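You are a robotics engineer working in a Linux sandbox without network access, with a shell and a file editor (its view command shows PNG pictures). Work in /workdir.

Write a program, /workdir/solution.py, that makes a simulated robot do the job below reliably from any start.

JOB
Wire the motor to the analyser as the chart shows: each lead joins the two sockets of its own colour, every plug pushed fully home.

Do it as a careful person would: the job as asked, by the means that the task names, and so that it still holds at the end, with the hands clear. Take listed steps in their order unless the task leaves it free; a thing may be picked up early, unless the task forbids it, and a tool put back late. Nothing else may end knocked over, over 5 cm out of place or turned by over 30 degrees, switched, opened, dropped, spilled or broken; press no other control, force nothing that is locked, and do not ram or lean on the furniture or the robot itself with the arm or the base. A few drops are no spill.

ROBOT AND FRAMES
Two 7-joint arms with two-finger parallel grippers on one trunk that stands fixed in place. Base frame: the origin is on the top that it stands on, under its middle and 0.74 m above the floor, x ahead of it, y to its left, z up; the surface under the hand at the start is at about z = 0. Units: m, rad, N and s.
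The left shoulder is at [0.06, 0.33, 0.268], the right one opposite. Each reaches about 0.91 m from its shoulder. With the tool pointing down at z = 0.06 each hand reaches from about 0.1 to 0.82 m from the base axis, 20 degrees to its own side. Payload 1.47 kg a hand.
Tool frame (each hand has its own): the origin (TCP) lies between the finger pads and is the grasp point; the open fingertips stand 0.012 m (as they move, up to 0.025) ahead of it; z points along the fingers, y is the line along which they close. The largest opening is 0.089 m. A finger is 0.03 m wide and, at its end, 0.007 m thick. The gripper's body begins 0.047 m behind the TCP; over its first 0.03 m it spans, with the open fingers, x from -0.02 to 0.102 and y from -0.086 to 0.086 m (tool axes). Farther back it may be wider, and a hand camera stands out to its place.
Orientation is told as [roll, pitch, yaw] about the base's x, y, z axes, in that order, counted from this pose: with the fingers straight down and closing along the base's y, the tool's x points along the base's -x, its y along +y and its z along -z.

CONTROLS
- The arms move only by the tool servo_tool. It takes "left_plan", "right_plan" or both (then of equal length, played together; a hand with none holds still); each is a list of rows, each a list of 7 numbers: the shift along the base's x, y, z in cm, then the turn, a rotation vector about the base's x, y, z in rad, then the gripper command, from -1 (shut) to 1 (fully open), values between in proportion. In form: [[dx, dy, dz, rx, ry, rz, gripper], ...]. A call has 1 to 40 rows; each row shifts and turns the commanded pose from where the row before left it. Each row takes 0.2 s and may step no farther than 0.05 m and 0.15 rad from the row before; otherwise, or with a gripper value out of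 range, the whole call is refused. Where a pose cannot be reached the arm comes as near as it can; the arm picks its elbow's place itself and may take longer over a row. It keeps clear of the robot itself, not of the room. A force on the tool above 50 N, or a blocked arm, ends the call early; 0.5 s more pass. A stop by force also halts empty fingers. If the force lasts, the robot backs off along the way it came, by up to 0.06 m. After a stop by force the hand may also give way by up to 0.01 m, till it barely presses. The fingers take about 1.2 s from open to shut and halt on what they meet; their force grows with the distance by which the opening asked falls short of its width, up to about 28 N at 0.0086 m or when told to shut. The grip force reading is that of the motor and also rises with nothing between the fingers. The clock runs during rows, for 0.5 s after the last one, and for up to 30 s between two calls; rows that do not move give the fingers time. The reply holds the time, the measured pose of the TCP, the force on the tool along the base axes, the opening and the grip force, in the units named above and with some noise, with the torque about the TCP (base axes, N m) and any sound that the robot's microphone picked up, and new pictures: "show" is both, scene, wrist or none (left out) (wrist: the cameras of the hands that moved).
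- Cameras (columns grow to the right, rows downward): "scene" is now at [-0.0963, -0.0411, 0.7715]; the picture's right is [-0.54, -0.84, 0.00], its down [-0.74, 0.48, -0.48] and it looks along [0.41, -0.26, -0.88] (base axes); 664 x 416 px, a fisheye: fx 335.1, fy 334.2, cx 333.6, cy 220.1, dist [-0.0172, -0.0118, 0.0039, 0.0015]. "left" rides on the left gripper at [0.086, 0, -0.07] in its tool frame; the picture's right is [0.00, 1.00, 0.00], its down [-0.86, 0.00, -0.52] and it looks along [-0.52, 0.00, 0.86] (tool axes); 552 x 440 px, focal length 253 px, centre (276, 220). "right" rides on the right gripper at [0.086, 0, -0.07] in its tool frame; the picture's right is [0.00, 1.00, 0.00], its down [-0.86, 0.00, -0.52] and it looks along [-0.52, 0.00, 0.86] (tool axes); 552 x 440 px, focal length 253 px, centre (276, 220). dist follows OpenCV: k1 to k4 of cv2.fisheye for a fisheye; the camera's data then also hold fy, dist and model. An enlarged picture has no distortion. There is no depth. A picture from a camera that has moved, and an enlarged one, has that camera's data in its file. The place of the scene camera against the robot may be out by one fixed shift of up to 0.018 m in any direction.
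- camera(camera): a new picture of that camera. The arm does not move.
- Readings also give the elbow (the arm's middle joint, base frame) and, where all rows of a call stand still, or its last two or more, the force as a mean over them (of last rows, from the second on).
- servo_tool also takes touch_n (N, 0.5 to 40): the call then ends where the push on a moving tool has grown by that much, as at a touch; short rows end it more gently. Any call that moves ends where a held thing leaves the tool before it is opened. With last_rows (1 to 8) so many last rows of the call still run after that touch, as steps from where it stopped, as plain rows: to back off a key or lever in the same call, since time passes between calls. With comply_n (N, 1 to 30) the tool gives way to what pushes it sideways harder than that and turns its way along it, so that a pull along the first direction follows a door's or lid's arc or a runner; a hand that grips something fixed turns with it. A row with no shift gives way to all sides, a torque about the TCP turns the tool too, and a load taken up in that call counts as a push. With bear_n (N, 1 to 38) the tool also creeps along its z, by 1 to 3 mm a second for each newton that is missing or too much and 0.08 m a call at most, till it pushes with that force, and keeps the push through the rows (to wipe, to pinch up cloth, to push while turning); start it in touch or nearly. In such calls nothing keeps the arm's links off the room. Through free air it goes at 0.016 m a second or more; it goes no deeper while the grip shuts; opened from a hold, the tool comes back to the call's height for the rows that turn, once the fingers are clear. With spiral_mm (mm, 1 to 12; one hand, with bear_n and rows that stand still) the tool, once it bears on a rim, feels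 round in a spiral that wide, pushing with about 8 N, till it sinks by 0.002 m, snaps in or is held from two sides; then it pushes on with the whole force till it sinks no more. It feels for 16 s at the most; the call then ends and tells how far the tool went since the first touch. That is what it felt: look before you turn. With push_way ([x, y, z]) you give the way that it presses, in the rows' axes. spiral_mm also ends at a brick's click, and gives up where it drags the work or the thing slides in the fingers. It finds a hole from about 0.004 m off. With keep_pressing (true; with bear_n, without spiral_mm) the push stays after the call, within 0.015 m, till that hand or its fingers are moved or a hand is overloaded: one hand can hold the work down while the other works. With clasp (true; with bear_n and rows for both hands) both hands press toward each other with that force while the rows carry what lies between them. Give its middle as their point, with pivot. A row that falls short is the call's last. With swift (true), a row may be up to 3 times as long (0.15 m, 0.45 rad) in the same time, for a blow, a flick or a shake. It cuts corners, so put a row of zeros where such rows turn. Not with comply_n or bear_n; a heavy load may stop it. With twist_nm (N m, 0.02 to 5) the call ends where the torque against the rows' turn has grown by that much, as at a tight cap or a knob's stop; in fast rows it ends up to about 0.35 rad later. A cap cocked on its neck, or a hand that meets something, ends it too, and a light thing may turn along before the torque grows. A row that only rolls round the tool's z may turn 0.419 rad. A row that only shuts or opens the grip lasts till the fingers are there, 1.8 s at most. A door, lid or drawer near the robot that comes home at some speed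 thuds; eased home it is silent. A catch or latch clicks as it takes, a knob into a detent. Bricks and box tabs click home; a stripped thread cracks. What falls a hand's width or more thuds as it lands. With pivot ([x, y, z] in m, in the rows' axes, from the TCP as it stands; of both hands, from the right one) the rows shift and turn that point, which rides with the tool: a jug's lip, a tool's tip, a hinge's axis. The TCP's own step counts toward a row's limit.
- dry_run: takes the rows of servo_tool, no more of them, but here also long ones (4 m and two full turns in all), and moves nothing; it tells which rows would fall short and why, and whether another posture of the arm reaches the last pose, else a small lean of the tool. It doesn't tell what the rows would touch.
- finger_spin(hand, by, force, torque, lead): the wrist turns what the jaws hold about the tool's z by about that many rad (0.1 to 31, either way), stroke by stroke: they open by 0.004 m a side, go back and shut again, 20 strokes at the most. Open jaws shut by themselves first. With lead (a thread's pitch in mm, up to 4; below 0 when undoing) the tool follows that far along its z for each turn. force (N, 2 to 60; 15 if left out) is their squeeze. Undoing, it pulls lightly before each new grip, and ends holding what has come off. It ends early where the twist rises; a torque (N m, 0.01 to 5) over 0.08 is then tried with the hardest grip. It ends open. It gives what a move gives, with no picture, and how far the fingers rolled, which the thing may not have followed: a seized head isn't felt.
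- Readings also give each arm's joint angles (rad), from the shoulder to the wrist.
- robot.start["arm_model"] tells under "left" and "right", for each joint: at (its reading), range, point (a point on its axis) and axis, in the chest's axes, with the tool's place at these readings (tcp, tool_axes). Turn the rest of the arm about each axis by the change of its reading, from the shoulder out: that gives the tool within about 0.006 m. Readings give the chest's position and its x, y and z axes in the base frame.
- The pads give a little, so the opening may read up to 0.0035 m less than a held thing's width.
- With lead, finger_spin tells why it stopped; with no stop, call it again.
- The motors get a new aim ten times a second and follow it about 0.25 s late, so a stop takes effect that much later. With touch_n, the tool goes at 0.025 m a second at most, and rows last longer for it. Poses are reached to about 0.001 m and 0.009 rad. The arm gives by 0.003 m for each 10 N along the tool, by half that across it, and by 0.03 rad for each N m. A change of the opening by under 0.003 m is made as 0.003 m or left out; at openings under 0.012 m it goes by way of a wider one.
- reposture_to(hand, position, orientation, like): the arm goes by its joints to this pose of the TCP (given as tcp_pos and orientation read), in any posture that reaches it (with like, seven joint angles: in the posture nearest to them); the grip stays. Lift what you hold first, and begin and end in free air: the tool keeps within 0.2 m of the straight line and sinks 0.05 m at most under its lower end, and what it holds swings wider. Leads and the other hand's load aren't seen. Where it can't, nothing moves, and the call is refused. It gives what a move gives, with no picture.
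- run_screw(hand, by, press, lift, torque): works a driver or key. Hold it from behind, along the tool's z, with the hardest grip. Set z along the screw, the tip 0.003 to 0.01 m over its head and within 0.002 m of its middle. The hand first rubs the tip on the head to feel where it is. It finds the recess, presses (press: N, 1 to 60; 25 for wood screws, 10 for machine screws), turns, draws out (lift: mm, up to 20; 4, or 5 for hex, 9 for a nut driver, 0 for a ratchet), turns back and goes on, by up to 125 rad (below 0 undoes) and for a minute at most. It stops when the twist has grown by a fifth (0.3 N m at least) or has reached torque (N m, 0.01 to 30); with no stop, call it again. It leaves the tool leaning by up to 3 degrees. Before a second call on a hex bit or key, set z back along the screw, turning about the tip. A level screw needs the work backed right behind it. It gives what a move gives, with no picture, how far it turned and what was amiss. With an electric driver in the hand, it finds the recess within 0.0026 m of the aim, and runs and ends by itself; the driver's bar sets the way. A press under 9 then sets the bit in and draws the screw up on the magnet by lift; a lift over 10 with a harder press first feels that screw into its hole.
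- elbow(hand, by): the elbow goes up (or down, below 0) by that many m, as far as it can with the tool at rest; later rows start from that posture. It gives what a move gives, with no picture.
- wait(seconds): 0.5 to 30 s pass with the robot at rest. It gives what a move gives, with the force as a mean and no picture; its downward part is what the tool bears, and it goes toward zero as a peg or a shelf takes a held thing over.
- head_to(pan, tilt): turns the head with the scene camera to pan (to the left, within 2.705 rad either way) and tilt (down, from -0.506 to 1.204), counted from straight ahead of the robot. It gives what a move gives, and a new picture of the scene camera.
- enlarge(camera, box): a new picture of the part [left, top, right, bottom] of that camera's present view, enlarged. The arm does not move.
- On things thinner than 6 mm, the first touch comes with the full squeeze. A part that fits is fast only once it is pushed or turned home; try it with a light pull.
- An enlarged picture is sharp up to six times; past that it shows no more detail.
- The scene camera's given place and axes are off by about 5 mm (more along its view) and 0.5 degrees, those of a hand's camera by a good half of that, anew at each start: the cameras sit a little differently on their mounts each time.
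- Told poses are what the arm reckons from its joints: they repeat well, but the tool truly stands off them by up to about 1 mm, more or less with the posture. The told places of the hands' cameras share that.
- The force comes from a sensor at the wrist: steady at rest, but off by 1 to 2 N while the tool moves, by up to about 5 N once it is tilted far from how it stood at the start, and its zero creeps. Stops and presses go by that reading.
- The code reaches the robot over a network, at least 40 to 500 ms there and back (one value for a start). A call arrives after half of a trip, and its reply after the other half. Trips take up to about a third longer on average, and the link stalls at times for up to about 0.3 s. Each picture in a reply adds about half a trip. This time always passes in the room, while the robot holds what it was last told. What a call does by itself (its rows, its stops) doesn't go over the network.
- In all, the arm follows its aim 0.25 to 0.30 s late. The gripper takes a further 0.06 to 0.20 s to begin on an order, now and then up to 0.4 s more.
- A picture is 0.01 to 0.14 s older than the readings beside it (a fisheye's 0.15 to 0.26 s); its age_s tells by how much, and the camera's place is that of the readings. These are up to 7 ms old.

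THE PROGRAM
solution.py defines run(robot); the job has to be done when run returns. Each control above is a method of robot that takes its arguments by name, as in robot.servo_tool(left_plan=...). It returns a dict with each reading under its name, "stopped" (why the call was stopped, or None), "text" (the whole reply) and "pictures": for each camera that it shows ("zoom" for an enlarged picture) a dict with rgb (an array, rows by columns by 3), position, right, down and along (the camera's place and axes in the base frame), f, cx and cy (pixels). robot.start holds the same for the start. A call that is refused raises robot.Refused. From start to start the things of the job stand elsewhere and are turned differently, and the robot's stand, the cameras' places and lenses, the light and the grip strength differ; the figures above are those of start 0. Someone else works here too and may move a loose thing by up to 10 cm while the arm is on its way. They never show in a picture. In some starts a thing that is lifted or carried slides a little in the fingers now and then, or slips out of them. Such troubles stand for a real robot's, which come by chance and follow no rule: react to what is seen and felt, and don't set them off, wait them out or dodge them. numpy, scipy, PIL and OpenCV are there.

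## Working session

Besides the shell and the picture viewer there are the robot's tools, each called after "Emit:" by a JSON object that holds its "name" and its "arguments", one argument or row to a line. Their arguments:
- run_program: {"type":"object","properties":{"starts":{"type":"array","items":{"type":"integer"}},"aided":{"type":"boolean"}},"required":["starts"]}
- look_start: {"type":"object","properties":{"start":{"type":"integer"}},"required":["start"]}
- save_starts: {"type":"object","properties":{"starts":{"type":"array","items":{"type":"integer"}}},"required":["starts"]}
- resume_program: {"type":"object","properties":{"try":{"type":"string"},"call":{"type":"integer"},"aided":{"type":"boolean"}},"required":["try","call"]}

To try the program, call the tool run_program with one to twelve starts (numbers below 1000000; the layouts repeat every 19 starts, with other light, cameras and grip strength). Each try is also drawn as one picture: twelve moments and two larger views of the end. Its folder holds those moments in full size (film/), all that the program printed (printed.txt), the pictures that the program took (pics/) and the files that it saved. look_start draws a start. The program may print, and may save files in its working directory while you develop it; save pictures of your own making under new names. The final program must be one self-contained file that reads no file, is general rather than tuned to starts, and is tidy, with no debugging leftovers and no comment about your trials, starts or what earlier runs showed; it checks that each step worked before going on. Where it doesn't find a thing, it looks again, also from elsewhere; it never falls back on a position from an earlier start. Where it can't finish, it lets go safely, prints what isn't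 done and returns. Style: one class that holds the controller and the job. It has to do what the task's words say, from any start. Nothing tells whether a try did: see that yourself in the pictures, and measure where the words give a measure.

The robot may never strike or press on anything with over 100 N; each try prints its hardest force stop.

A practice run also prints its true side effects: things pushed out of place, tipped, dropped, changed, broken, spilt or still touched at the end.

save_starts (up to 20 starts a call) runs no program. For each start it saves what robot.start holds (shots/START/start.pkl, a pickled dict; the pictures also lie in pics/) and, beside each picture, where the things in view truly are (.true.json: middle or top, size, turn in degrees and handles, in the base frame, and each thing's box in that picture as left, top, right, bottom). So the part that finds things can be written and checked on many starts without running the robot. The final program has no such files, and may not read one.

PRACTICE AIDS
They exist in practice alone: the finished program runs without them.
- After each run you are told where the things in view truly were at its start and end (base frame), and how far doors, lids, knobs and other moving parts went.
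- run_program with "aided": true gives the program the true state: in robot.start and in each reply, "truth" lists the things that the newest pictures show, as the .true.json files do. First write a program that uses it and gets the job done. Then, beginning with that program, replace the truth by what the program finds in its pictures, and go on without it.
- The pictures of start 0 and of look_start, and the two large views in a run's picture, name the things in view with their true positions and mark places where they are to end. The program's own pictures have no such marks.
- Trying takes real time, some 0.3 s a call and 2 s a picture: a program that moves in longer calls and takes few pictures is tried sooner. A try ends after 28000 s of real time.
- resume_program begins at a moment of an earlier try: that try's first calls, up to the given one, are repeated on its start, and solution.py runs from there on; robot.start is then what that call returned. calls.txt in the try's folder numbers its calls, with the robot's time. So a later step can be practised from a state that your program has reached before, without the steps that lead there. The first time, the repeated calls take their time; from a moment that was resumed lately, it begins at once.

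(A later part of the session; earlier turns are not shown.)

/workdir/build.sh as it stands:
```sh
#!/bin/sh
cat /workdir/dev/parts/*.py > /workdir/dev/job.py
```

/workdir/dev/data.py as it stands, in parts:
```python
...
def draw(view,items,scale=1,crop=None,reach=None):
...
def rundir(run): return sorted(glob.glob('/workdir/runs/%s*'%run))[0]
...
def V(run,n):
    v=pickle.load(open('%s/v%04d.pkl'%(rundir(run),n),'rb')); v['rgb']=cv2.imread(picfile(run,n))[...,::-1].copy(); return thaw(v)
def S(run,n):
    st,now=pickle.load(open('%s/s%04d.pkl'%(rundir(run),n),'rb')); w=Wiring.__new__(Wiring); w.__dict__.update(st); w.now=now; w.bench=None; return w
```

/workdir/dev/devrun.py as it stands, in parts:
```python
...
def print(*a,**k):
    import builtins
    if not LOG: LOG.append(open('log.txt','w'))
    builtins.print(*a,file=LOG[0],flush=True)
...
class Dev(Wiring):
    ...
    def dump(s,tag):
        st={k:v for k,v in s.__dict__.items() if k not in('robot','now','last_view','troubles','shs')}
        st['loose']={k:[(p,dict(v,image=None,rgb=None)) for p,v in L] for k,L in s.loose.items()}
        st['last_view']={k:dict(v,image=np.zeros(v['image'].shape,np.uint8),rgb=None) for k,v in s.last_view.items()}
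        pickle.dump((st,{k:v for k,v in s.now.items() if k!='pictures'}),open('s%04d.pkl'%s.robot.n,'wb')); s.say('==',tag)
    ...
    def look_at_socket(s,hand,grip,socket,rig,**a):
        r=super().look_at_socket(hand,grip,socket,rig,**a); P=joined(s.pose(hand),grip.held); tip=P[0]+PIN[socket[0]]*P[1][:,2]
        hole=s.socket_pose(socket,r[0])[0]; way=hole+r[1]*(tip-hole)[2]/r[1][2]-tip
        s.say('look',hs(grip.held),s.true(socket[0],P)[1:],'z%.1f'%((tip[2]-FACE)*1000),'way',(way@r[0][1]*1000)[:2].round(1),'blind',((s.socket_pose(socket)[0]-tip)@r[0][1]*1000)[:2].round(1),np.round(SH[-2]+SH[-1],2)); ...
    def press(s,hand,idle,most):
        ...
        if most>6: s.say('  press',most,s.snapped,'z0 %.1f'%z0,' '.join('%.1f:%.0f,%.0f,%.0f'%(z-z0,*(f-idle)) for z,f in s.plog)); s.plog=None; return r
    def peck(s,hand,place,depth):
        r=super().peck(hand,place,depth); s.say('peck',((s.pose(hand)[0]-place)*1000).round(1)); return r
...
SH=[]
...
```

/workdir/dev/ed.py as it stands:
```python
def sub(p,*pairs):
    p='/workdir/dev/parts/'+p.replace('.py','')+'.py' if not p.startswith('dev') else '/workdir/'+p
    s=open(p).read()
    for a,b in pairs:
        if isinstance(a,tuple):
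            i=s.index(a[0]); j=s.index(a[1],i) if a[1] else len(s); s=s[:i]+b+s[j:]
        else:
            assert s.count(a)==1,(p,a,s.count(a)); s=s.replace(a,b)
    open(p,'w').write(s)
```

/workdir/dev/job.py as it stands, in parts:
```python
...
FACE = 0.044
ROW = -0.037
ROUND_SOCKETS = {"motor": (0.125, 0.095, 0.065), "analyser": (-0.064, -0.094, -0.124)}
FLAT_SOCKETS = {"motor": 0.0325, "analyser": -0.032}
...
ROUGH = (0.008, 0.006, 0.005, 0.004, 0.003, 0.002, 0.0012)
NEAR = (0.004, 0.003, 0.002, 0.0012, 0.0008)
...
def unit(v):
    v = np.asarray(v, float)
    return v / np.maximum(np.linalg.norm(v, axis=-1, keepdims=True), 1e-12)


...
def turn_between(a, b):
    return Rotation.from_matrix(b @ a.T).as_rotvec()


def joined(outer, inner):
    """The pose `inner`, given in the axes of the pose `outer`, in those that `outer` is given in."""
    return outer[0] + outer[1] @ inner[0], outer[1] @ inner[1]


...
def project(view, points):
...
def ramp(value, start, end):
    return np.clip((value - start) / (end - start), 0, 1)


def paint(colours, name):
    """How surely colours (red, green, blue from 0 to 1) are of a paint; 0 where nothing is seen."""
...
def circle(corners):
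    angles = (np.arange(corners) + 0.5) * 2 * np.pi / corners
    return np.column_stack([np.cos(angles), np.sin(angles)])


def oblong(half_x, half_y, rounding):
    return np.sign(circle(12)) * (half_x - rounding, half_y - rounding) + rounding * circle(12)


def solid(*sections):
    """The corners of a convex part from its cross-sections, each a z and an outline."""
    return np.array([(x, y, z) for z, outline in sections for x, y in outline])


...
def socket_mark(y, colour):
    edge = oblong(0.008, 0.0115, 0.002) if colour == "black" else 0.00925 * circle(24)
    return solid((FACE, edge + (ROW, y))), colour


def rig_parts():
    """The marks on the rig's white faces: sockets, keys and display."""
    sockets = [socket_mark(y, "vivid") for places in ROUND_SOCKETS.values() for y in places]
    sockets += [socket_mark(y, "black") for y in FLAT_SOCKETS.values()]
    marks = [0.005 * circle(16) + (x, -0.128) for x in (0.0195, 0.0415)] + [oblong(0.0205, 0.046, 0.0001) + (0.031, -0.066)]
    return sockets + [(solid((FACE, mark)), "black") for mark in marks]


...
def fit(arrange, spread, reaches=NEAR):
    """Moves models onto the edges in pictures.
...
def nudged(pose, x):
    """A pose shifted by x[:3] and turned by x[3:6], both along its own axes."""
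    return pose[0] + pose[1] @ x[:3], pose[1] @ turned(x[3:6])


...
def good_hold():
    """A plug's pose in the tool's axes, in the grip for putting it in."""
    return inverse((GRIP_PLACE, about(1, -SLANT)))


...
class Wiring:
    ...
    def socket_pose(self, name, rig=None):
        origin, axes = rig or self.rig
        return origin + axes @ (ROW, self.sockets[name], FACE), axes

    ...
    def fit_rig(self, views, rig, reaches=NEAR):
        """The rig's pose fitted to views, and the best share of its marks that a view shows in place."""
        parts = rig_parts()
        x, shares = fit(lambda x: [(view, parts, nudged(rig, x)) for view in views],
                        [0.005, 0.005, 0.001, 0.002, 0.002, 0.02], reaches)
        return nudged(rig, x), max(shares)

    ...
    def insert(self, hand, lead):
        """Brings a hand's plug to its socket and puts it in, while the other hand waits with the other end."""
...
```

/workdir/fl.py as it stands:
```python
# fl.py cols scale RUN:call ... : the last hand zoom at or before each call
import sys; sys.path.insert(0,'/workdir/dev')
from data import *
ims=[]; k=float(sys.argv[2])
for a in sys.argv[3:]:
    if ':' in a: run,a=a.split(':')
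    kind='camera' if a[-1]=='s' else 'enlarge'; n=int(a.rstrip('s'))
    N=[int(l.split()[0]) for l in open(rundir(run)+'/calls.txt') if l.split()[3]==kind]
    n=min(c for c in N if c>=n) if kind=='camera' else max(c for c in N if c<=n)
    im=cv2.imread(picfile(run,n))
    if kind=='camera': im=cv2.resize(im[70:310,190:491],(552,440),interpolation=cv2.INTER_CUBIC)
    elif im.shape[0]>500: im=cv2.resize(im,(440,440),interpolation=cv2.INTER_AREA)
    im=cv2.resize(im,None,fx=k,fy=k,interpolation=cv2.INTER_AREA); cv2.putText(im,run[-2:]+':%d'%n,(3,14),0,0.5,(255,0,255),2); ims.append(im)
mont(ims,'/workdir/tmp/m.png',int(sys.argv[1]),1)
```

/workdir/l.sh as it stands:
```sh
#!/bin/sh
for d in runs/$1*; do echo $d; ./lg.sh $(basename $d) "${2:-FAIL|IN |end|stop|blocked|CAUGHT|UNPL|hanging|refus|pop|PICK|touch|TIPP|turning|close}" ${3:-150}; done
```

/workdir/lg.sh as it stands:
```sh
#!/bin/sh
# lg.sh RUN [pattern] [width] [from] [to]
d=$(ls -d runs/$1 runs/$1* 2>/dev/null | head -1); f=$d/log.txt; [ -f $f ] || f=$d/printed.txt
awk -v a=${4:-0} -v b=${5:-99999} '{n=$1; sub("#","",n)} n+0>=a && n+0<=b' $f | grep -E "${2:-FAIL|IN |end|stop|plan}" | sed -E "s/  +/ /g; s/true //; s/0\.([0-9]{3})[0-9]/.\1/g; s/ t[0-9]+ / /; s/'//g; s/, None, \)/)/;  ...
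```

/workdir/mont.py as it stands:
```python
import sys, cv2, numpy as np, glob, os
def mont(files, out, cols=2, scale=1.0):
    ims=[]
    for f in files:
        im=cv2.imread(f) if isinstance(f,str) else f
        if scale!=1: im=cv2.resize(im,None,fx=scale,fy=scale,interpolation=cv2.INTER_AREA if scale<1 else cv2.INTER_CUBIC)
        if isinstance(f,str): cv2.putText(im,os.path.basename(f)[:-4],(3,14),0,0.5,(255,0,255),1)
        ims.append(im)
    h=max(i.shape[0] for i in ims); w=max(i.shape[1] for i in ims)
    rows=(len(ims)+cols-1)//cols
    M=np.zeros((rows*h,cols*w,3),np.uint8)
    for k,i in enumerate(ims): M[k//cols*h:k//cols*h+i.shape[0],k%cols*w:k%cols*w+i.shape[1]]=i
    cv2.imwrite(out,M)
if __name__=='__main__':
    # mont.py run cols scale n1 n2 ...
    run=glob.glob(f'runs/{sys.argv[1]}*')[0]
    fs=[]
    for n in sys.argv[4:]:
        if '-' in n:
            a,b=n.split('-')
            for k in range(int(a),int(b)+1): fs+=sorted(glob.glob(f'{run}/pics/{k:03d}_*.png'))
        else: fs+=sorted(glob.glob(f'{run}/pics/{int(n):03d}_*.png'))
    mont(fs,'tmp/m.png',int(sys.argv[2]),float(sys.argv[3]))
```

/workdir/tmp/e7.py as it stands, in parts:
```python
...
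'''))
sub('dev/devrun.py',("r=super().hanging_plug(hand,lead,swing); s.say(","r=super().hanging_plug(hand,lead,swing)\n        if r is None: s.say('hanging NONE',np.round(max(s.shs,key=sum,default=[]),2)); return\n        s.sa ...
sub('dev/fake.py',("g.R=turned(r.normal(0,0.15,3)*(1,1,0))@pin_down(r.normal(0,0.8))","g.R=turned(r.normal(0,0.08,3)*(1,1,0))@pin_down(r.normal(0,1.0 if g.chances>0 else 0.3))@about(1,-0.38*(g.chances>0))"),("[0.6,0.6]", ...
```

```bash
cd /workdir; cat > tmp/t44.py <<'E'
import sys; sys.path.insert(0,'/workdir/dev')
from data import *
def cases(runs):
    for run in runs:
        d=rundir(run); ss=sorted(int(f[-8:-4]) for f in glob.glob(d+'/s*.pkl'))
        L=[l.split() for l in open(d+'/log.txt')]
        for l in L:
            if len(l)>3 and (l[2]=='look' or (l[2]=='FAIL' and 'look_at_socket' in ' '.join(l))):
                n=int(l[0][1:]); w=S(run,max(s for s in ss if s<=n)); v=V(run,n)
                p=joined((v['tcp'],v['mount']),good_hold())[0]
                sock=min(w.sockets,key=lambda s:np.linalg.norm((w.socket_pose(s)[0]-p)[:2]))
                yield run,n,w,v,sock
def look(w,v,sock,marks,reach=ROUGH):
    rig=w.rig
    moved=lambda x: nudged(rig,np.r_[x[:3],0,0,x[3]])
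    x,sh=fit(lambda x:[(v,some,moved(x)) for some in marks],[0.005,0.005,0.002,0.02],reach)
    return moved(x),sh
if __name__=='__main__':
    out=[]
    for run,n,w,v,sock in cases(['047_start57','047_start59','047_start61','047_start62','037_start41','037_start38']):
        rig,sh=look(w,v,sock,(rig_parts(),[socket_mark(w.sockets[sock],sock[0])]))
        uv=project(v,w.socket_pose(sock,rig)[0]); out.append((run,n,sock,sh,uv))
    pickle.dump(out,open(sys.argv[1],'wb')); a=np.array([o[3] for o in out]); print(len(a),np.percentile(a,[0,5,10,25,50,90],axis=0).T.round(2))
    print([(o[0][-2:],o[1],o[2][0][0],np.round(o[3],2).tolist()) for o in out if o[3][1]<0.3])
E
python3 tmp/t44.py tmp/old.pkl
```

```text
119 [[0.37 0.4  0.41 0.49 0.6  0.69]
 [0.02 0.04 0.06 0.3  0.52 0.78]]
[('57', 890, 'y', [0.4, 0.12]), ('57', 913, 'y', [0.4, 0.12]), ('57', 1021, 'y', [0.4, 0.08]), ('57', 1126, 'y', [0.37, 0.04]), ('57', 1224, 'y', [0.39, 0.1]), ('59', 114, 'y', [0.62, 0.25]), ('59', 125, 'y', [0.65, 0.3]), ('59', 727, 'b', [0.61, 0.05]), ('59', 802, 'b', [0.62, 0.27]), ('59', 813, 'b', [0.6, 0.03]), ('59', 917, 'b', [0.61, 0.04]), ('59', 1001, 'b', [0.61, 0.02]), ('59', 1092, 'b', [0.6, 0.02]), ('59', 1169, 'b', [0.6, 0.03]), ('61', 125, 'y', [0.62, 0.06]), ('61', 142, 'y', [0.56, 0.18]), ('61', 167, 'y', [0.62, 0.04]), ('61', 243, 'y', [0.63, 0.04]), ('61', 260, 'y', [0.55, 0.17]), ('61', 327, 'y', [0.58, 0.25]), ('61', 335, 'y', [0.49, 0.12]), ('62', 194, 'y', [0.7, 0.26]), ('62', 547, 'b', [0.63, 0.06]), ('62', 621, 'b', [0.63, 0.05]), ('62', 724, 'b', [0.64, 0.1]), ('62', 803, 'b', [0.63, 0.08]), ('62', 891, 'b', [0.63, 0.07]), ('62', 982, 'b', [0.63, 0.05]), ('41', 164, 'y', [0.69, 0.28]), ('38', 332, 'b', [0.56, 0.08])]
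```

```bash
cd /workdir; cat > tmp/t45.py <<'E'
import sys; sys.path[:0]=['/workdir/dev','/workdir/tmp']
from t44 import *
want={('57',890),('59',727),('61',125),('61',142),('62',547),('38',332)}
ims=[]
for run,n,w,v,sock in cases(['047_start57','047_start59','047_start61','047_start62','037_start38']):
    if (run[-2:],n) in want:
        m=[socket_mark(w.sockets[sock],sock[0])]
        rig,sh=look(w,v,sock,(rig_parts(),m)); print(run,n,np.round(sh,2),((rig[0]-w.rig[0])*1000).round(1))
        ims.append(draw(v,[(m,rig)],3,420,0.0008))
mont(ims,'/workdir/tmp/m.png',3,1)
E
python3 tmp/t45.py
```

```text
047_start57 890 [0.4  0.12] [-0.5 -0.3  0.7]
047_start59 727 [0.61 0.05] [-3.  -1.5  0.1]
047_start61 125 [0.62 0.06] [-2.2  1.2 -0.6]
047_start61 142 [0.56 0.18] [ 0.6 -2.6  1. ]
047_start62 547 [0.63 0.06] [ 0.2 -1.1  0.2]
037_start38 332 [0.56 0.08] [ 0.1 -1.  -0.9]
```

View /workdir/tmp/m.png

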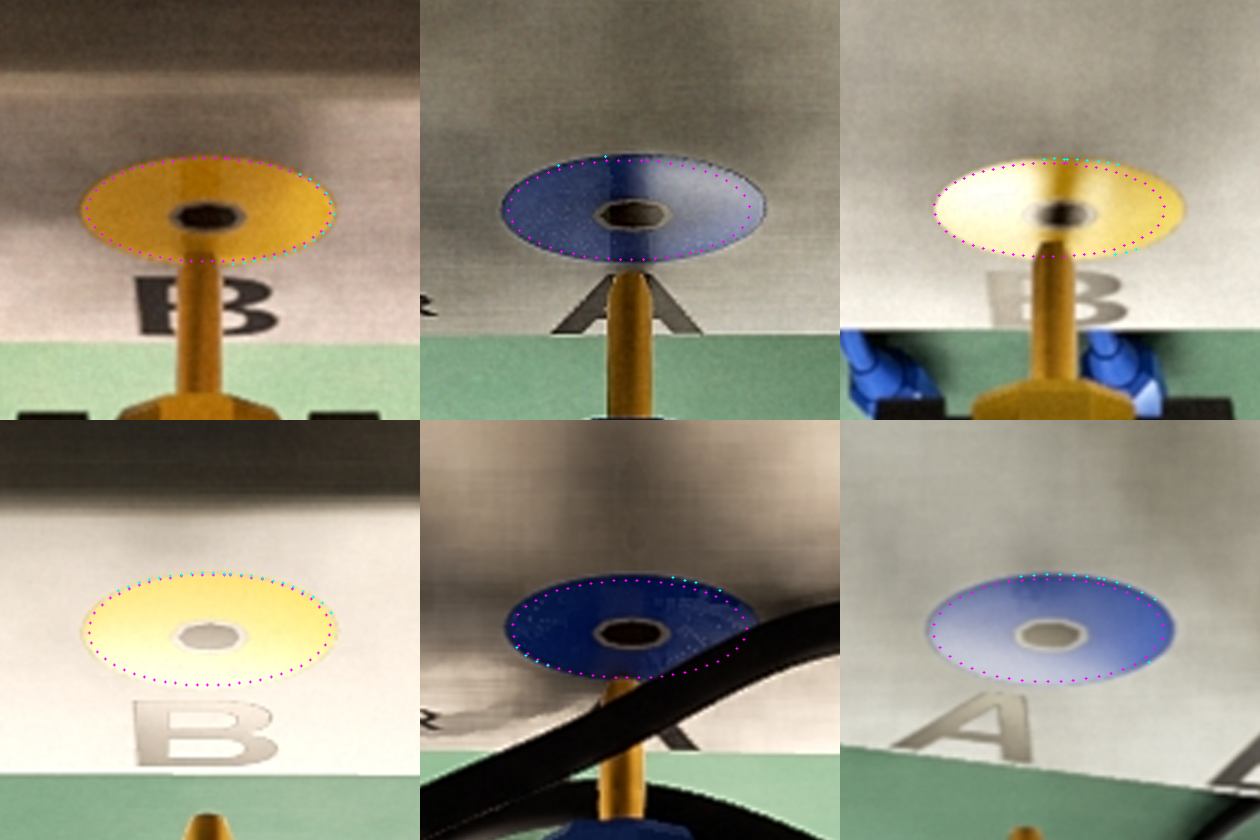

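```bash
cd /workdir; python3 - <<'E'
import sys; sys.path.insert(0,'/workdir/dev')
from ed import sub
sub('14_vision',(("        if mine.any():\n            alike","    near = cv2.dilate"),'''        if mine.any():
            gate[mine] = is_edge(inner[mine], outer[mine], name)
'''),("def edges(view, parts, pose, reach):",'''def is_edge(inner, outer, name):
    """How well the colours on both sides fit the edge of a paint, or of a mark on a white face that may gleam."""
    if name == "mark":
        return ramp(outer.min(-1) / (inner.min(-1) + 0.02), 1.03, 1.2) * (1 - paint(outer, "vivid"))
    differs = 1 - (0.6 if name in ("gold", "silver") else 0.95) * paint(outer, name)
    if name == "black":
        differs = np.maximum(differs, ramp(outer.sum(-1) / (inner.sum(-1) + 0.03), 1.2, 1.8))
    return paint(inner, name) * differs


def edges(view, parts, pose, reach):'''))
E
./build.sh; cat > tmp/t46.py <<'E'
import sys; sys.path[:0]=['/workdir/dev','/workdir/tmp']
from t44 import *
from collections import defaultdict
res=defaultdict(list); rs=np.arange(0.009,0.0105,0.0002)
for run,n,w,v,sock in cases(['047_start57','047_start59','047_start61','047_start62','037_start41','037_start38']):
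    if sock[0]=='black' or len(res[run,sock[1]])>5: continue
    rig0,_=look(w,v,sock,(rig_parts(),))
    sh=[]
    for r in rs:
        m=[(solid((FACE,r*circle(24)+(ROW,w.sockets[sock]))),'mark')]
        x,s=fit(lambda x:[(v,m,nudged(rig0,np.r_[x,0,0,0,0]))],[0.002,0.002],NEAR[1:]); sh.append(s[0])
    res[run,sock[1]].append(sh)
print(rs*1000)
for k,a in res.items(): print(k,np.mean(a,0).round(2),(rs[np.argmax(a,1)]*1000).round(1))
E
python3 tmp/t46.py
```

```text
[ 9.   9.2  9.4  9.6  9.8 10.  10.2 10.4]
('047_start57', 'analyser') [0.51 0.6  0.74 0.9  0.93 0.8  0.63 0.52] [9.8 9.8 9.6 9.8 9.8 9.8]
('047_start57', 'motor') [0.45 0.55 0.71 0.85 0.86 0.73 0.57 0.47] [9.6 9.6 9.8 9.8 9.8 9.8]
('047_start59', 'analyser') [0.4  0.44 0.5  0.57 0.68 0.76 0.75 0.65] [10.  10.  10.  10.2 10.2 10. ]
('047_start59', 'motor') [0.47 0.55 0.71 0.87 0.92 0.8  0.64 0.51] [9.6 9.8 9.8 9.8 9.6 9.8]
('047_start61', 'analyser') [0.3  0.34 0.39 0.43 0.44 0.39 0.34 0.3 ] [ 9.8 10.   9.8  9.4  9.8  9.8]
('047_start61', 'motor') [0.19 0.2  0.21 0.23 0.24 0.24 0.22 0.2 ] [10.   9.8  9.8 10. ]
('047_start62', 'motor') [0.51 0.61 0.79 0.93 0.91 0.74 0.58 0.49] [9.6 9.8 9.6 9.8 9.6 9.8]
('047_start62', 'analyser') [0.47 0.53 0.62 0.71 0.75 0.73 0.65 0.56] [ 9.6 10.   9.8 10.   9.8 10. ]
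('037_start41', 'motor') [0.52 0.64 0.83 0.95 0.89 0.7  0.55 0.46] [9.6 9.6 9.6 9.6]
('037_start41', 'analyser') [0.44 0.55 0.66 0.81 0.87 0.77 0.59 0.45] [9.8 9.8 9.6 9.8]
('037_start38', 'analyser') [0.43 0.52 0.66 0.8  0.86 0.78 0.65 0.53] [ 9.6  9.8  9.8  9.8 10. ]
('037_start38', 'motor') [0.48 0.58 0.72 0.87 0.92 0.81 0.63 0.51] [9.6 9.8 9.8 9.8]
```

```bash
cd /workdir; python3 - <<'E'
import sys; sys.path.insert(0,'/workdir/dev')
from ed import sub
sub('14_vision',('''    """How well the colours on both sides fit the edge of a paint, or of a mark on a white face that may gleam."""
    if name == "mark":
        return ramp(outer.min(-1) / (inner.min(-1) + 0.02), 1.03, 1.2) * (1 - paint(outer, "vivid"))
''','''    """How well the colours on both sides fit the edge of a paint. A socket's ring may be pale with glare."""
    if name == "ring":
        tint = np.linalg.norm(unit(inner + 0.05) - unit(outer + 0.05), axis=-1)
        return ramp(tint, 0.03, 0.09) * (1 - paint(outer, "vivid")) * (1 - paint(inner, "black"))
'''),("""def socket_mark(y, colour):
    edge = oblong(0.008, 0.0115, 0.002) if colour == "black" else 0.00925 * circle(24)
    return solid((FACE, edge + (ROW, y))), colour
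""","""def socket_mark(y, flat):
    edge = oblong(0.008, 0.0115, 0.002) if flat else 0.0098 * circle(24)
    return solid((FACE, edge + (ROW, y))), "black" if flat else "ring"
"""),('socket_mark(y, "vivid")','socket_mark(y, False)'),('socket_mark(y, "black")','socket_mark(y, True)'))
sub('60_handle',("socket_mark(self.sockets[socket], socket[0])",'socket_mark(self.sockets[socket], socket[0] == "black")'))
E
grep -n socket_mark dev/parts/*; ./build.sh; sed -i 's/socket_mark(w.sockets\[sock\],sock\[0\])/socket_mark(w.sockets[sock],sock[0]=="black")/' tmp/t44.py tmp/t45.py; python3 tmp/t44.py tmp/new.pkl; python3 tmp/t45.py; cat dev/parts/45_survey.py
```

```text
dev/parts/14_vision.py:75:def socket_mark(y, flat):
dev/parts/14_vision.py:82:    sockets = [socket_mark(y, False) for places in ROUND_SOCKETS.values() for y in places]
dev/parts/14_vision.py:83:    sockets += [socket_mark(y, True) for y in FLAT_SOCKETS.values()]
dev/parts/60_handle.py:27:        marks = rig_parts(), [socket_mark(self.sockets[socket], socket[0] == "black")]
119 [[0.49 0.55 0.59 0.64 0.69 0.9 ]
 [0.08 0.16 0.21 0.57 0.74 0.98]]
[('59', 727, 'b', [0.64, 0.27]), ('59', 813, 'b', [0.64, 0.23]), ('59', 917, 'b', [0.64, 0.21]), ('59', 1001, 'b', [0.64, 0.16]), ('59', 1092, 'b', [0.63, 0.16]), ('59', 1169, 'b', [0.63, 0.14]), ('61', 125, 'y', [0.69, 0.23]), ('61', 167, 'y', [0.69, 0.21]), ('61', 243, 'y', [0.7, 0.2]), ('61', 260, 'y', [0.77, 0.3]), ('61', 335, 'y', [0.64, 0.19]), ('62', 547, 'b', [0.64, 0.09]), ('62', 621, 'b', [0.64, 0.08]), ('62', 724, 'b', [0.64, 0.18]), ('62', 803, 'b', [0.64, 0.15]), ('62', 891, 'b', [0.63, 0.12]), ('62', 982, 'b', [0.64, 0.1])]
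047_start57 890 [0.55 0.68] [-1.9  0.   0. ]
047_start59 727 [0.64 0.27] [-2.8 -2.1  0.1]
047_start61 125 [0.69 0.23] [-2.1  0.8 -0.6]
047_start61 142 [0.77 0.32] [-0.7 -3.   0.3]
047_start62 547 [0.64 0.09] [ 0.3 -1.7  0.3]
037_start38 332 [0.67 0.43] [ 0.5 -1.2 -0.6]

    # ------------------------------------------------------------------ the bench

    def find_room(self, view):
        """Takes the table's left and far edges for walls, and finds the chart's foot."""
        grid = level_grid((0.4, 0.05, 0), (0.6, 0.75), 0.004)
        green = paint(sample(view, grid), "green")
        top = cv2.morphologyEx(np.uint8(green > 0.5), cv2.MORPH_OPEN, np.ones((5, 5)))
        _, labels, stats, _ = cv2.connectedComponentsWithStats(top)
        points = grid[(labels > 0) & (stats[labels, cv2.CC_STAT_AREA] > 0.1 * top.sum())][:, :2]
        yaw = np.radians((cv2.minAreaRect(points.astype(np.float32))[2] + 45) % 90 - 45)
        axes = about(2, yaw)
        high = np.percentile(points @ axes[:2, :2], 99.7, axis=0)
        self.room = [box(*corners) for corners in POST_BOXES]
        self.room += [box((high[0], -2, -1), (3, 2, 2), axes=axes), box((-2, high[1], -1), (2, 3, 2), axes=axes)]
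        w = CHART_HALF
        foot = stencil(0.004, (-0.02, 0.016, -w - 0.025, w + 0.025, -1), (0, 0.016, -w, w, 1))
        score, yaws = search(paint(sample(view, grid), "white") - green, foot, np.radians(np.arange(-40, 41, 2)))
        cell = np.unravel_index(score.argmax(), score.shape)
        if score[cell] < 0.9:
            raise RuntimeError("the chart is not seen")
        board = about(2, yaws[cell]) @ about(1, CHART_LEAN)
        self.room.append(box((0, -w, 0), (0.1, w, CHART_LENGTH), grid[cell], board))

    def find_rig(self, view):
        """Finds the rig anew by its white blocks and coloured rings."""
        grid = level_grid((0.32, 0, FACE), (0.3, 0.42), 0.003)
        colours = sample(view, grid)
        blocks = stencil(0.003, (-0.07, 0.07, -0.155, 0.155, -1),
                         (-0.06, -0.02, 0.014, 0.142, 1), (-0.06, 0.058, -0.142, -0.012, 1))
        rings = stencil(0.003, (ROW - 0.016, ROW + 0.016, -0.14, 0.14, -1),
                        *((ROW - 0.007, ROW + 0.007, y - 0.007, y + 0.007, 1) for y in sum(ROUND_SOCKETS.values(), ())))
        best = -np.inf
        for yaw in np.radians(np.arange(-45, 46, 2.5)):
            score = search(paint(colours, "white"), blocks, [yaw])[0] + search(paint(colours, "vivid"), rings, [yaw])[0]
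            if score.max() > best:
                best, pose = score.max(), (grid[np.unravel_index(score.argmax(), score.shape)] - FACE * UP, about(2, yaw))
        if best < 0.6:
            raise RuntimeError("the rig is not seen")
        return pose

    def fit_rig(self, views, rig, reaches=NEAR):
        """The rig's pose fitted to views, and the best share of its marks that a view shows in place."""
        parts = rig_parts()
        x, shares = fit(lambda x: [(view, parts, nudged(rig, x)) for view in views],
                        [0.005, 0.005, 0.001, 0.002, 0.002, 0.02], reaches)
        return nudged(rig, x), max(shares)

    def calibrate(self, hand):
        """Finds how a hand's camera sits on its mount, from views of the rig from two sides."""
        origin, axes = self.rig
        views = []
        for turn in (0, np.pi, np.pi / 2, -np.pi / 2):
            row, yaw = origin + axes @ (ROW, 0, FACE), heading(axes[:, 0]) + turn
            if len(views) < 2 and (self.look_from(hand, row, yaw, 0.27) or self.look_from(hand, row, yaw, 0.33)):
                views.append(self.zoom(hand, origin + FACE * UP, 0.45))
        self.park(hand)
        if not views:
            raise RuntimeError("the %s hand gets no view of the rig" % hand)
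        found = [self.find_rig(view) for view in views]
        rig, parts = (np.mean([p for p, _ in found], 0), found[0][1]), rig_parts()

        def arrange(x):
            p, R = nudged(rig, np.r_[x[:2], 0, 0, 0, x[2]])
            return [(corrected(view, x[3:9]), parts, (p + slack, R)) for view, slack in zip(views, x[9:].reshape(-1, 3))]

        x, shares = fit(arrange, [0.01, 0.01, 0.05] + [0.003] * 3 + [0.005] * 3 + [0.0005] * 3 * len(views), ROUGH)
        if min(shares) < 0.3:
            raise RuntimeError("the %s hand's views of the rig disagree" % hand)
        self.mount_error[hand] += x[3:9]
        self.rig = nudged(rig, np.r_[x[:2], 0, 0, 0, x[2]])

    def overview(self, x=0.24):
        """Enlarged views of the left and the right half of the bench."""
        for hand in HANDS:
            self.park(hand)
        return [self.zoom("scene", np.array([x, y, 0]), 0.5) for y in (0.21, -0.21)]

    def survey(self):
        """Clears the view, finds the bench, sets the cameras right and reads the sockets' colours."""
        side = max((self.balls("left", self.joints("left"))[:, 1] + BALL_RADIUS).max(), 0.47) + 0.025
        self.room = self.room[:len(POST_BOXES)] + [box((-2, side, -1), (2, 3, 2))]
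        for hand in HANDS:
            self.park(hand)
        self.now = self.robot.head_to(pan=0, tilt=1.15)
        whole = self.see("scene")
        self.find_room(whole)
        self.rig = self.find_rig(whole)
        for hand in HANDS:
            self.calibrate(hand)
        whole, halves, parts = self.see("scene"), self.overview(), rig_parts()
        offset = np.r_[self.rig[0] - self.find_rig(whole)[0], 0, 0, 0]
        x, shares = fit(lambda x: [(corrected(view, offset + x), parts, self.rig) for view in halves],
                        [0.01] * 3 + [0.009] * 3, ROUGH)
        if np.linalg.norm(offset) > 0.04 or max(shares) < 0.3:
            raise RuntimeError("the rig has moved")
        self.mount_error["scene"] += offset + x
        self.find_room(corrected(whole, offset + x))
        self.read_sockets([corrected(view, offset + x) for view in halves])

    def read_sockets(self, views):
        origin, axes = self.rig
        for block, places in ROUND_SOCKETS.items():
            rings = np.array([solid((FACE, (ROW, y) + 0.0065 * circle(16))) for y in places]) @ axes.T + origin
            seen = {lead: sum(paint(sample(view, rings), lead).mean(1) for view in views) for lead in PHASES}
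            order = max(permutations(PHASES), key=lambda order: sum(seen[lead][k] for k, lead in enumerate(order)))
            if sum(seen[lead][k] > 0.2 for k, lead in enumerate(order)) < 2:
                raise RuntimeError("the sockets' colours are not seen")
            self.sockets.update({(lead, block): y for lead, y in zip(order, places)})
            self.sockets["black", block] = FLAT_SOCKETS[block]
```

View /workdir/tmp/m.png

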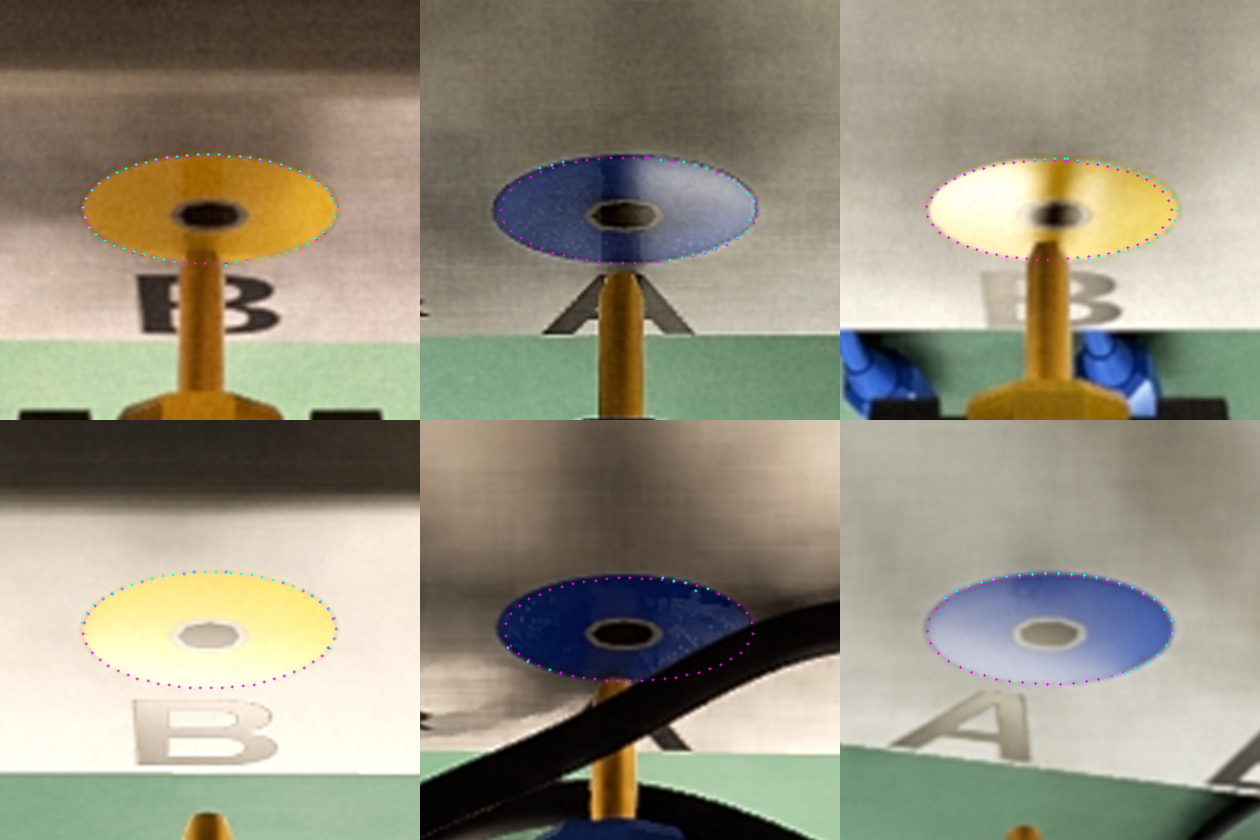

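```bash
cd /workdir; python3 - <<'E'
import sys; sys.path.insert(0,'/workdir/dev')
from ed import sub
sub('14_vision',(''' * (1 - paint(outer, "vivid")) * (1 - paint(inner, "black"))
''',''' * (1 - paint(outer, "vivid"))
    darker = ramp(outer.sum(-1) / (inner.sum(-1) + 0.03), 1.2, 1.8)
    if name == "hole":
        return darker
'''),('''    if name == "black":
        differs = np.maximum(differs, ramp(outer.sum(-1) / (inner.sum(-1) + 0.03), 1.2, 1.8))
    return paint(inner, name) * differs
''','''    return paint(inner, name) * np.maximum(differs, darker * (name == "black"))
'''))
E
./build.sh; cat > tmp/t45.py <<'E'
import sys; sys.path[:0]=['/workdir/dev','/workdir/tmp']
from t44 import *
want={('57',890),('59',727),('61',125),('61',335),('62',547),('38',332)}
ims=[]; A=[]
for run,n,w,v,sock in cases(['047_start57','047_start59','047_start61','047_start62','037_start38','037_start41']):
    y=w.sockets[sock]; flat=sock[0]=='black'
    m=[socket_mark(y,flat)]; h=[(solid((FACE,(oblong(0.0026,0.0063,0.0003) if flat else 0.0023*circle(12))+(ROW,y))),'hole')]
    rig,sh=look(w,v,sock,(rig_parts(),m))
    x,s2=fit(lambda x:[(v,k,nudged(rig,np.r_[x,0,0,0])) for k in (m,h)],[0.0015,0.0015,0.001],NEAR[2:])
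    r2=nudged(rig,np.r_[x,0,0,0]); d=(project(v,w.socket_pose(sock,r2)[0])-project(v,w.socket_pose(sock,rig)[0]))*0.11/v['f']*1000
    A.append((run[-2:],n,sock[0][:3],sock[1][0],*np.round([*sh,*s2,*d],2).tolist()))
    if (run[-2:],n) in want or (flat and len(ims) in (1,3)): ims.append(draw(v,[(m,r2),(h,r2)],2.5,330,0.0008))
mont(ims,'/workdir/tmp/m.png',4,1)
for k in sorted({a[2:4] for a in A}): B=np.array([a[4:] for a in A if a[2:4]==k]); print(k,len(B),'mean',B.mean(0).round(2),'min',B.min(0).round(2),'max',B.max(0)[-2:].round(2))
E
python3 tmp/t45.py
```

```text
('bla', 'a') 11 mean [ 0.68  0.75  0.77  0.6  -0.26  0.03] min [ 0.53  0.52  0.59  0.38 -1.04 -0.01] max [-0.02  0.11]
('bla', 'm') 8 mean [ 0.79  0.77  0.78  0.62 -0.09  0.06] min [ 0.67  0.51  0.53  0.37 -0.18  0.05] max [0.05 0.09]
('blu', 'a') 31 mean [ 0.72  0.74  0.79  0.22 -0.08 -0.03] min [ 0.66  0.55  0.61  0.04 -0.31 -0.08] max [0.07 0.01]
('blu', 'm') 19 mean [ 0.82  0.95  0.96  0.29 -0.02  0.01] min [ 0.73  0.91  0.91  0.08 -0.05  0.  ] max [-0.    0.02]
('ora', 'a') 4 mean [ 0.78  0.81  0.85  0.26  0.1  -0.01] min [ 0.61  0.67  0.73  0.2   0.01 -0.06] max [0.2  0.03]
('ora', 'm') 4 mean [0.8  0.91 0.9  0.24 0.08 0.  ] min [ 0.68  0.78  0.75  0.23  0.07 -0.01] max [0.1  0.01]
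('yel', 'a') 20 mean [ 0.74  0.72  0.74  0.24  0.08 -0.01] min [ 0.55  0.2   0.29  0.1  -0.07 -0.09] max [0.54 0.02]
('yel', 'm') 22 mean [0.74 0.76 0.75 0.25 0.02 0.02] min [ 0.56  0.19  0.18  0.   -0.03 -0.01] max [0.06 0.09]
```

View /workdir/tmp/m.png

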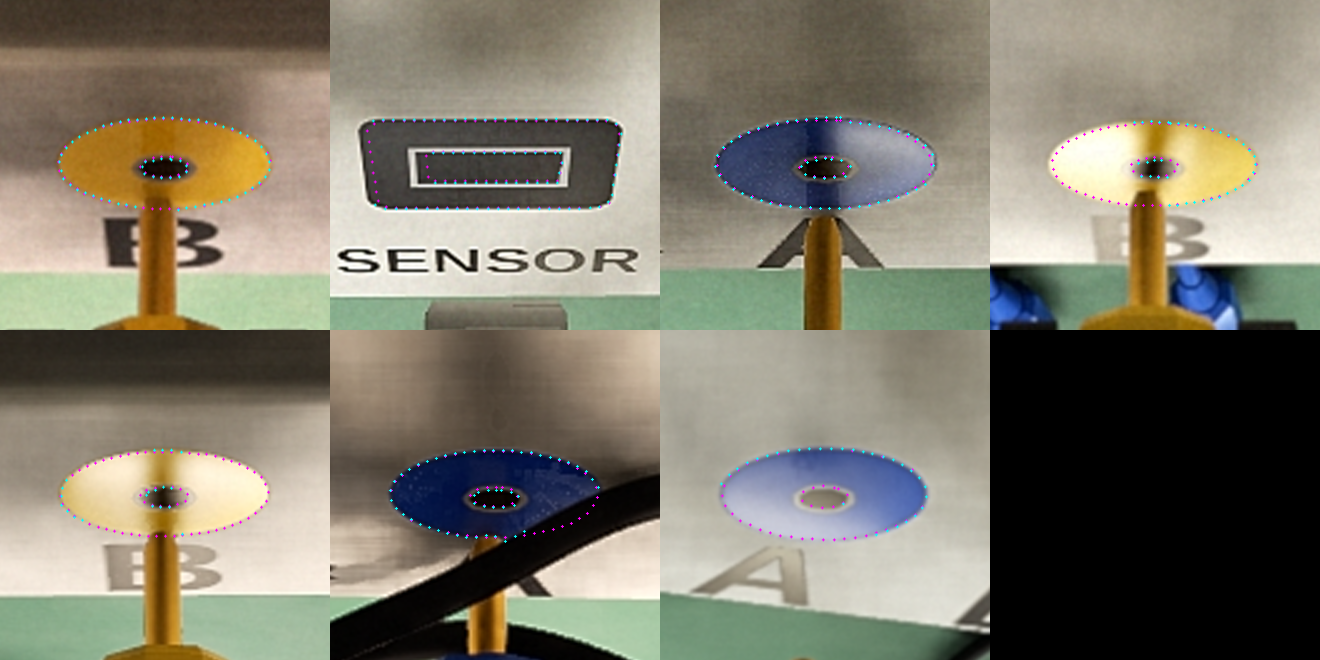

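```bash
cd /workdir; cat > tmp/t46.py <<'E'
import sys; sys.path[:0]=['/workdir/dev','/workdir/tmp']
from t44 import *
C=[(w,v,s,look(w,v,s,(rig_parts(),))[0]) for run,n,w,v,s in cases(['047_start57','047_start59','047_start62','037_start41','037_start38']) if s[0]=='black']
def score(shape,name):
    sh=[]
    for w,v,sock,rig0 in C:
        m=[(solid((FACE,shape+(ROW,w.sockets[sock]))),name)]
        x,s=fit(lambda x:[(v,m,nudged(rig0,np.r_[x,0,0,0,0]))],[0.002,0.002],NEAR[3:]); sh.append(s[0])
    return round(np.mean(sh),2)
for hx in (0.0078,0.0081,0.0084,0.0087): print(hx,[float(score(oblong(hx,hy,0.002),'black')) for hy in (0.0115,0.0118,0.0121,0.0124)])
for hx in (0.0024,0.0027,0.003): print(hx,[float(score(oblong(hx,hy,0.0002),'hole')) for hy in (0.0063,0.0066,0.0069,0.0072)])
E
python3 tmp/t46.py
```

```text
0.0078 [0.75, 0.8, 0.75, 0.71]
0.0081 [0.77, 0.81, 0.75, 0.71]
0.0084 [0.69, 0.73, 0.67, 0.63]
0.0087 [0.58, 0.62, 0.56, 0.53]
0.0024 [0.64, 0.69, 0.67, 0.67]
0.0027 [0.65, 0.7, 0.69, 0.67]
0.003 [0.55, 0.59, 0.58, 0.56]
```

```bash
cd /workdir; python3 - <<'E'
import sys; sys.path.insert(0,'/workdir/dev')
from ed import sub
sub('14_vision',(("def socket_mark(","    marks = [0.005"),'''def socket_marks(y, flat):
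    """The rim and the hole of the socket at a place along the row."""
    rim = oblong(0.008, 0.0118, 0.002) if flat else 0.0098 * circle(24)
    hole = oblong(0.0026, 0.0066, 0.0002) if flat else 0.0023 * circle(12)
    return (solid((FACE, rim + (ROW, y))), "black" if flat else "ring"), (solid((FACE, hole + (ROW, y))), "hole")


def rig_parts():
    """The marks on the rig's white faces: sockets, keys and display."""
    sockets = [socket_marks(y, False)[0] for places in ROUND_SOCKETS.values() for y in places]
    sockets += [socket_marks(y, True)[0] for y in FLAT_SOCKETS.values()]
'''))
sub('60_handle',(("        marks = rig_parts(), [socket_mark","    def peck"),'''        rim, hole = socket_marks(self.sockets[socket], socket[0] == "black")
        rig, share = self.fit_rig([view], rig, ROUGH if first else NEAR)
        x, shares = fit(lambda x: [(view, [mark], nudged(rig, np.r_[x, 0, 0, 0])) for mark in (rim, hole)],
                        [0.0015, 0.0015, 0.001], NEAR[1:])
        if share < 0.3 and sum(shares) < 0.3:
            raise RuntimeError("the %s socket of the %s is not seen" % socket)
        rig = nudged(rig, np.r_[x, 0, 0, 0])
        return rig, self.socket_pose(socket, rig)[0] - view["position"]

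'''))
sub('dev/devrun.py',("np.round(SH[-2]+SH[-1],2)","np.round(SH[-3]+SH[-2]+SH[-1],2)"))
E
./build.sh; cat > tmp/t47.py <<'E'
import sys; sys.path[:0]=['/workdir/dev','/workdir/tmp']
from t44 import *
A=[]
for run,n,w,v,sock in cases(['047_start57','047_start59','047_start61','047_start62','037_start38','037_start41']):
    rig,share=w.fit_rig([v],w.rig,ROUGH)
    x,s2=fit(lambda x:[(v,[k],nudged(rig,np.r_[x,0,0,0])) for k in socket_marks(w.sockets[sock],sock[0]=='black')],[0.0015,0.0015,0.001],NEAR[1:])
    A.append((run[-2:],n,sock[0][:3],sock[1][0],*np.round([share,*s2,*x*1000,*(rig[0]-w.rig[0])*1000,np.degrees(np.linalg.norm(turn_between(rig[1],w.rig[1])))],2).tolist()))
for k in sorted({a[2:4] for a in A}): B=np.array([a[4:] for a in A if a[2:4]==k]); print(k,len(B),'min',B.min(0).round(1),'max',B.max(0)[3:].round(1))
E
python3 tmp/t47.py; ./l.sh 047 "close|CAUGHT|askew" 110 | grep -v CAUGHT | cut -d' ' -f1,3- | head -70
```

```text
('bla', 'a') 11 min [ 0.6  0.6  0.4 -0.4 -0.4 -0.2 -2.5 -2.1 -0.1  0.1] max [1.  0.6 0.6 1.4 1.4 0.6 0.5]
('bla', 'm') 8 min [ 0.7  0.5  0.4 -0.5  0.1 -0.2 -2.1  0.7 -0.5  0.1] max [0.  0.2 0.1 0.8 2.  0.2 0.8]
('blu', 'a') 31 min [ 0.7  0.6  0.  -0.4 -0.1 -0.3 -3.2 -2.2 -0.5  0.1] max [1.  0.6 0.5 2.4 0.7 1.4 0.5]
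('blu', 'm') 19 min [ 0.7  0.9  0.1 -0.7  0.  -0.4 -2.4 -1.  -0.   0. ] max [0.1 0.1 0.  4.4 1.8 0.9 0.9]
('ora', 'a') 4 min [ 0.6  0.8  0.2  0.1 -0.4  0.1 -3.9 -1.1 -0.   0.2] max [ 1.2 -0.   0.5  2.3  0.9  0.6  0.6]
('ora', 'm') 4 min [ 0.7  0.8  0.2  0.1 -0.2  0.  -2.2  0.1 -0.3  0. ] max [ 0.4 -0.1  0.2  0.2  0.8 -0.2  0.9]
('yel', 'a') 20 min [ 0.6  0.3  0.1 -0.3 -0.8 -0.1 -2.8 -1.6 -0.7  0. ] max [0.9 0.1 0.3 3.  1.3 1.1 0.5]
('yel', 'm') 22 min [ 0.6  0.2  0.  -0.3 -0.2 -0.2 -2.2 -3.  -0.2  0.1] max [0.1 0.1 0.1 4.3 1.7 0.9 0.8]
runs/047_start57
#53 [ 0.2 -0.5 -0.8] [0.51] flat0.01 | err [-3.1 -1.8 0.1] yaw73 tilt85
#110 [-0.8 -0.3 0.6] [0.65] flat0.00 | err [-4.1 -2.7 0.8] yaw61 tilt54
#159 [0.6 0.2 1. ] [0.78] flat0.01 | err [ 2.1 -0.4 -0.9] yaw240 tilt61
#320 [0.3 4.1 1.3] [0.38] flat0.40 | err [-4.2 -1.3 -4.1] yaw64 tilt72
#323 the black plug is caught askew [advance, catch]
#359 [0.5 0.2 0.6] [0.71] flat0.00 | err [ 1.8 0.8 -1.5] yaw266 tilt60
#399 [ 0.3 -3.7 1.3] [0.67] flat0.00 | err [-3.5 -5.2 0.4] yaw91 tilt47
#581 [0.7 0.2 0. ] [0.9] flat0.00 | err [-2.4 -2.3 -0.6] yaw77 tilt87
#618 [-0.4 1.1 0.6] [0.67] flat0.00 | err [ 1.6 0.3 -0.5] yaw209 tilt71
#769 [ 0.8 0.7 -0.4] [0.55] flat0.00 | err [-2.2 -0.8 0.3] yaw161 tilt73
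#806 [-0.8 1.5 -1. ] [0.49] flat0.01 | err [ 1.6 -1.2 -1.3] yaw248 tilt60
#985 [ 0.8 1.1 -0.8] [0.37] flat0.01 | err [-2.7 0.4 -0.5] yaw-8 tilt42
#1187 [ 0.3 -1.6 -0. ] [0.31] flat0.20 | err [-2. -1.9 -0.1] yaw12 tilt60
runs/047_start59
#53 [ 0.4 0. -0.5] [0.85] flat0.01 | err [-1.1 1.5 -0.6] yaw73 tilt85
#90 [-1.6 -0.9 -0. ] [0.88] flat0.01 | err [-1.2 -1.4 0.2] yaw205 tilt73
#245 [ 0.8 0.3 -0.2] [0.91] flat0.00 | err [-1.2 1. -0.6] yaw86 tilt81
#282 [-1.3 -0.8 0.3] [0.88] flat0.00 | err [-1.7 -1.1 0.1] yaw203 tilt72
#446 [0.8 1.4 1.4] [0.71] flat0.01 | err [-2. 0.2 -1.4] yaw79 tilt68
#501 [-0.9 -2.4 0.6] [0.77] flat0.00 | err [-0.7 -2.2 1. ] yaw15 tilt69
#656 [ 0.3 -0.2 -0.3] [0.84] flat0.01 | err [-1.8 0.9 -1. ] yaw68 tilt87
#693 [-1.8 -0.7 -0. ] [0.81] flat0.01 | err [-2.4 -0.9 0.1] yaw201 tilt70
#882 [-1.5 -0.3 -1.1] [0.68] flat0.00 | err [-1.6 -1.4 0.7] yaw202 tilt51
#1058 [-1.5 -1. -1.5] [0.67] flat0.00 | err [-1.2 -2. 0.4] yaw221 tilt45
runs/047_start61
#53 [-0.6 -2.5 -1.2] [0.65] flat0.00 | err [-1.7 -4.2 -0.7] yaw107 tilt85
#90 [-0.8 1. -1.3] [0.86] flat0.00 | err [-0. 1.6 -0.1] yaw-65 tilt71
#210 [-0.3 2.4 -0.9] [0.83] flat0.01 | err [-0. 2.6 0. ] yaw-49 tilt51
#304 [ 0.1 0.4 -0.1] [0.53] flat0.01 | err [-0.4 -1.9 -0.3] yaw-34 tilt37
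runs/047_start62
#65 [-0.3 0.5 0.5] [0.58] flat0.00 | err [-0.9 -0.7 1.2] yaw-42 tilt70
#116 [0.5 2.5 0.6] [0.53] flat0.01 | err [-0.4 2.4 -0.3] yaw-72 tilt57
#276 [-0.5 -0.5 0.8] [0.73] flat0.01 | err [-1.2 -0.1 1. ] yaw-81 tilt86
#326 [-0.4 1.6 0.5] [0.75] flat0.01 | err [-1.5 1.9 -0.4] yaw61 tilt69
#477 [-0.6 0.9 0.1] [0.71] flat0.01 | err [-1.8 1.2 -1.1] yaw91 tilt72
#514 [-0.5 -0.2 -0.4] [0.79] flat0.01 | err [-0.9 -1.9 0.2] yaw266 tilt70
#690 [-0.3 -0.4 -1.6] [0.64] flat0.01 | err [-1.4 -1.3 -0.1] yaw-80 tilt46
#860 [-0.5 -0.2 -0.3] [0.76] flat0.01 | err [-1.4 -0.9 -0.3] yaw246 tilt46
```

```bash
cd /workdir; ./lg.sh 047_start57 "." 150 296 325; ./lg.sh 047_start57 "." 150 75 112;  ./lg.sh 047_start57 "." 150 385 403; ./l.sh 047 "hanging" 110 | cut -d'|' -f2 | cut -d']' -f1 | tr '\n' ' ' | sed 's/err//g'; python3 fl.py 4 0.6 047_start57:303 305 307 313 316 319 398 86s
```

```text
#308 hanging [ 8. 17. -14.] tilt19 to158 x63 [0.66 0.75 0.26] | err [-4.7 -5.8 -5.4] yaw64 tilt72
#320 close [0.3 4.1 1.3] [0.38] flat0.40 | err [-4.2 -1.3 -4.1] yaw64 tilt72
#323 FAIL the black plug is caught askew [advance, catch]
#325 == black
#78 stock yel2c bla2c blu2 ora2 0.9s
#79 == blue
#83 spot [.239 -.186 .006] h170 t3.1 r4 [0.84 0.68] | err [ 1.6 -1.6 1.1] yaw171 tilt0
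#86 touch 7 [ .253 -.189 .028] [-0.4 0. 2.9]
#89 PICKED blue [3.14 0. 0.03] [(right, .012)]
#90 == blue
#104 hanging [15. 16. 9.] tilt36 to157 x151 [0.46 0.71 0.36] | err [-3.1 -2. 0.3] yaw61 tilt54
#110 close [-0.8 -0.3 0.6] [0.65] flat0.00 | err [-4.1 -2.7 0.8] yaw61 tilt54
#393 hanging [33. 7. 15.] tilt44 to-68 x78 [0.6 0.72 0.58] | err [-3.5 -1.4 -0.9] yaw91 tilt47
#399 close [ 0.3 -3.7 1.3] [0.67] flat0.00 | err [-3.5 -5.2 0.4] yaw91 tilt47
runs/047_start57   [-3.4 -1.2 0.9   [-3.1 -2. 0.3   [ 2.4 -0.7 -0.9   [ 1.5 -0.8 -1.9   [-4.7 -5.8 -5.4   [ 1.4 0.2 -2.2   [-3.5 -1.4 -0.9   [-3.1 -2.2 -0.7   [ 2.1 -1.1 -1.1   [-3. -1.5 0.7   [ 2.4 -2.8 -0.3   [-3.2 -2.1 0.6   [-3.5 -1.8 0.3   [-2.3 -0.3 -0.1 runs/047_start59   [-1.5 1.6 -0.2   [ 0.4 -0.5 0.3   [-2. 0.8 -0.4   [-0.4 -0.3 -0.2 #431 hanging NONE [0.14 0.5 0.1    [-2.8 -0.6 -2.8   [-0.9 1.4 -1.    [0.2 0.3 0.4   [-2.1 1.3 -0.7   [-0.6 -0.2 0.1   [-0.5 -1.2 0.7   [ 0. -1.1 1.7   [ 0.5 -1. 1.9 runs/047_start61   [-1. -1.4 0.5   [0.8 0.6 1.2   [0.4 0. 0.8   [-0.3 -2.1 -0.3 runs/047_start62   [ 0.6 -1.7 1.1   [-0.6 -1.4 0.8   [-1.2 0.5 -0.1   [-0.9 0.1 -0.8   [-0.6 0.1 -0.9   [-0.6 -0.2 0.1   [-0.5 -1. -1.5   [-1. 0.5 -1.    [-1.2 0.6 -1.3   [-0.4 -1.9 0.6   [-1.1 -1.6 0.8   [-1.1 -1.1 1.3   [-0.8 -0.7 0.  
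```

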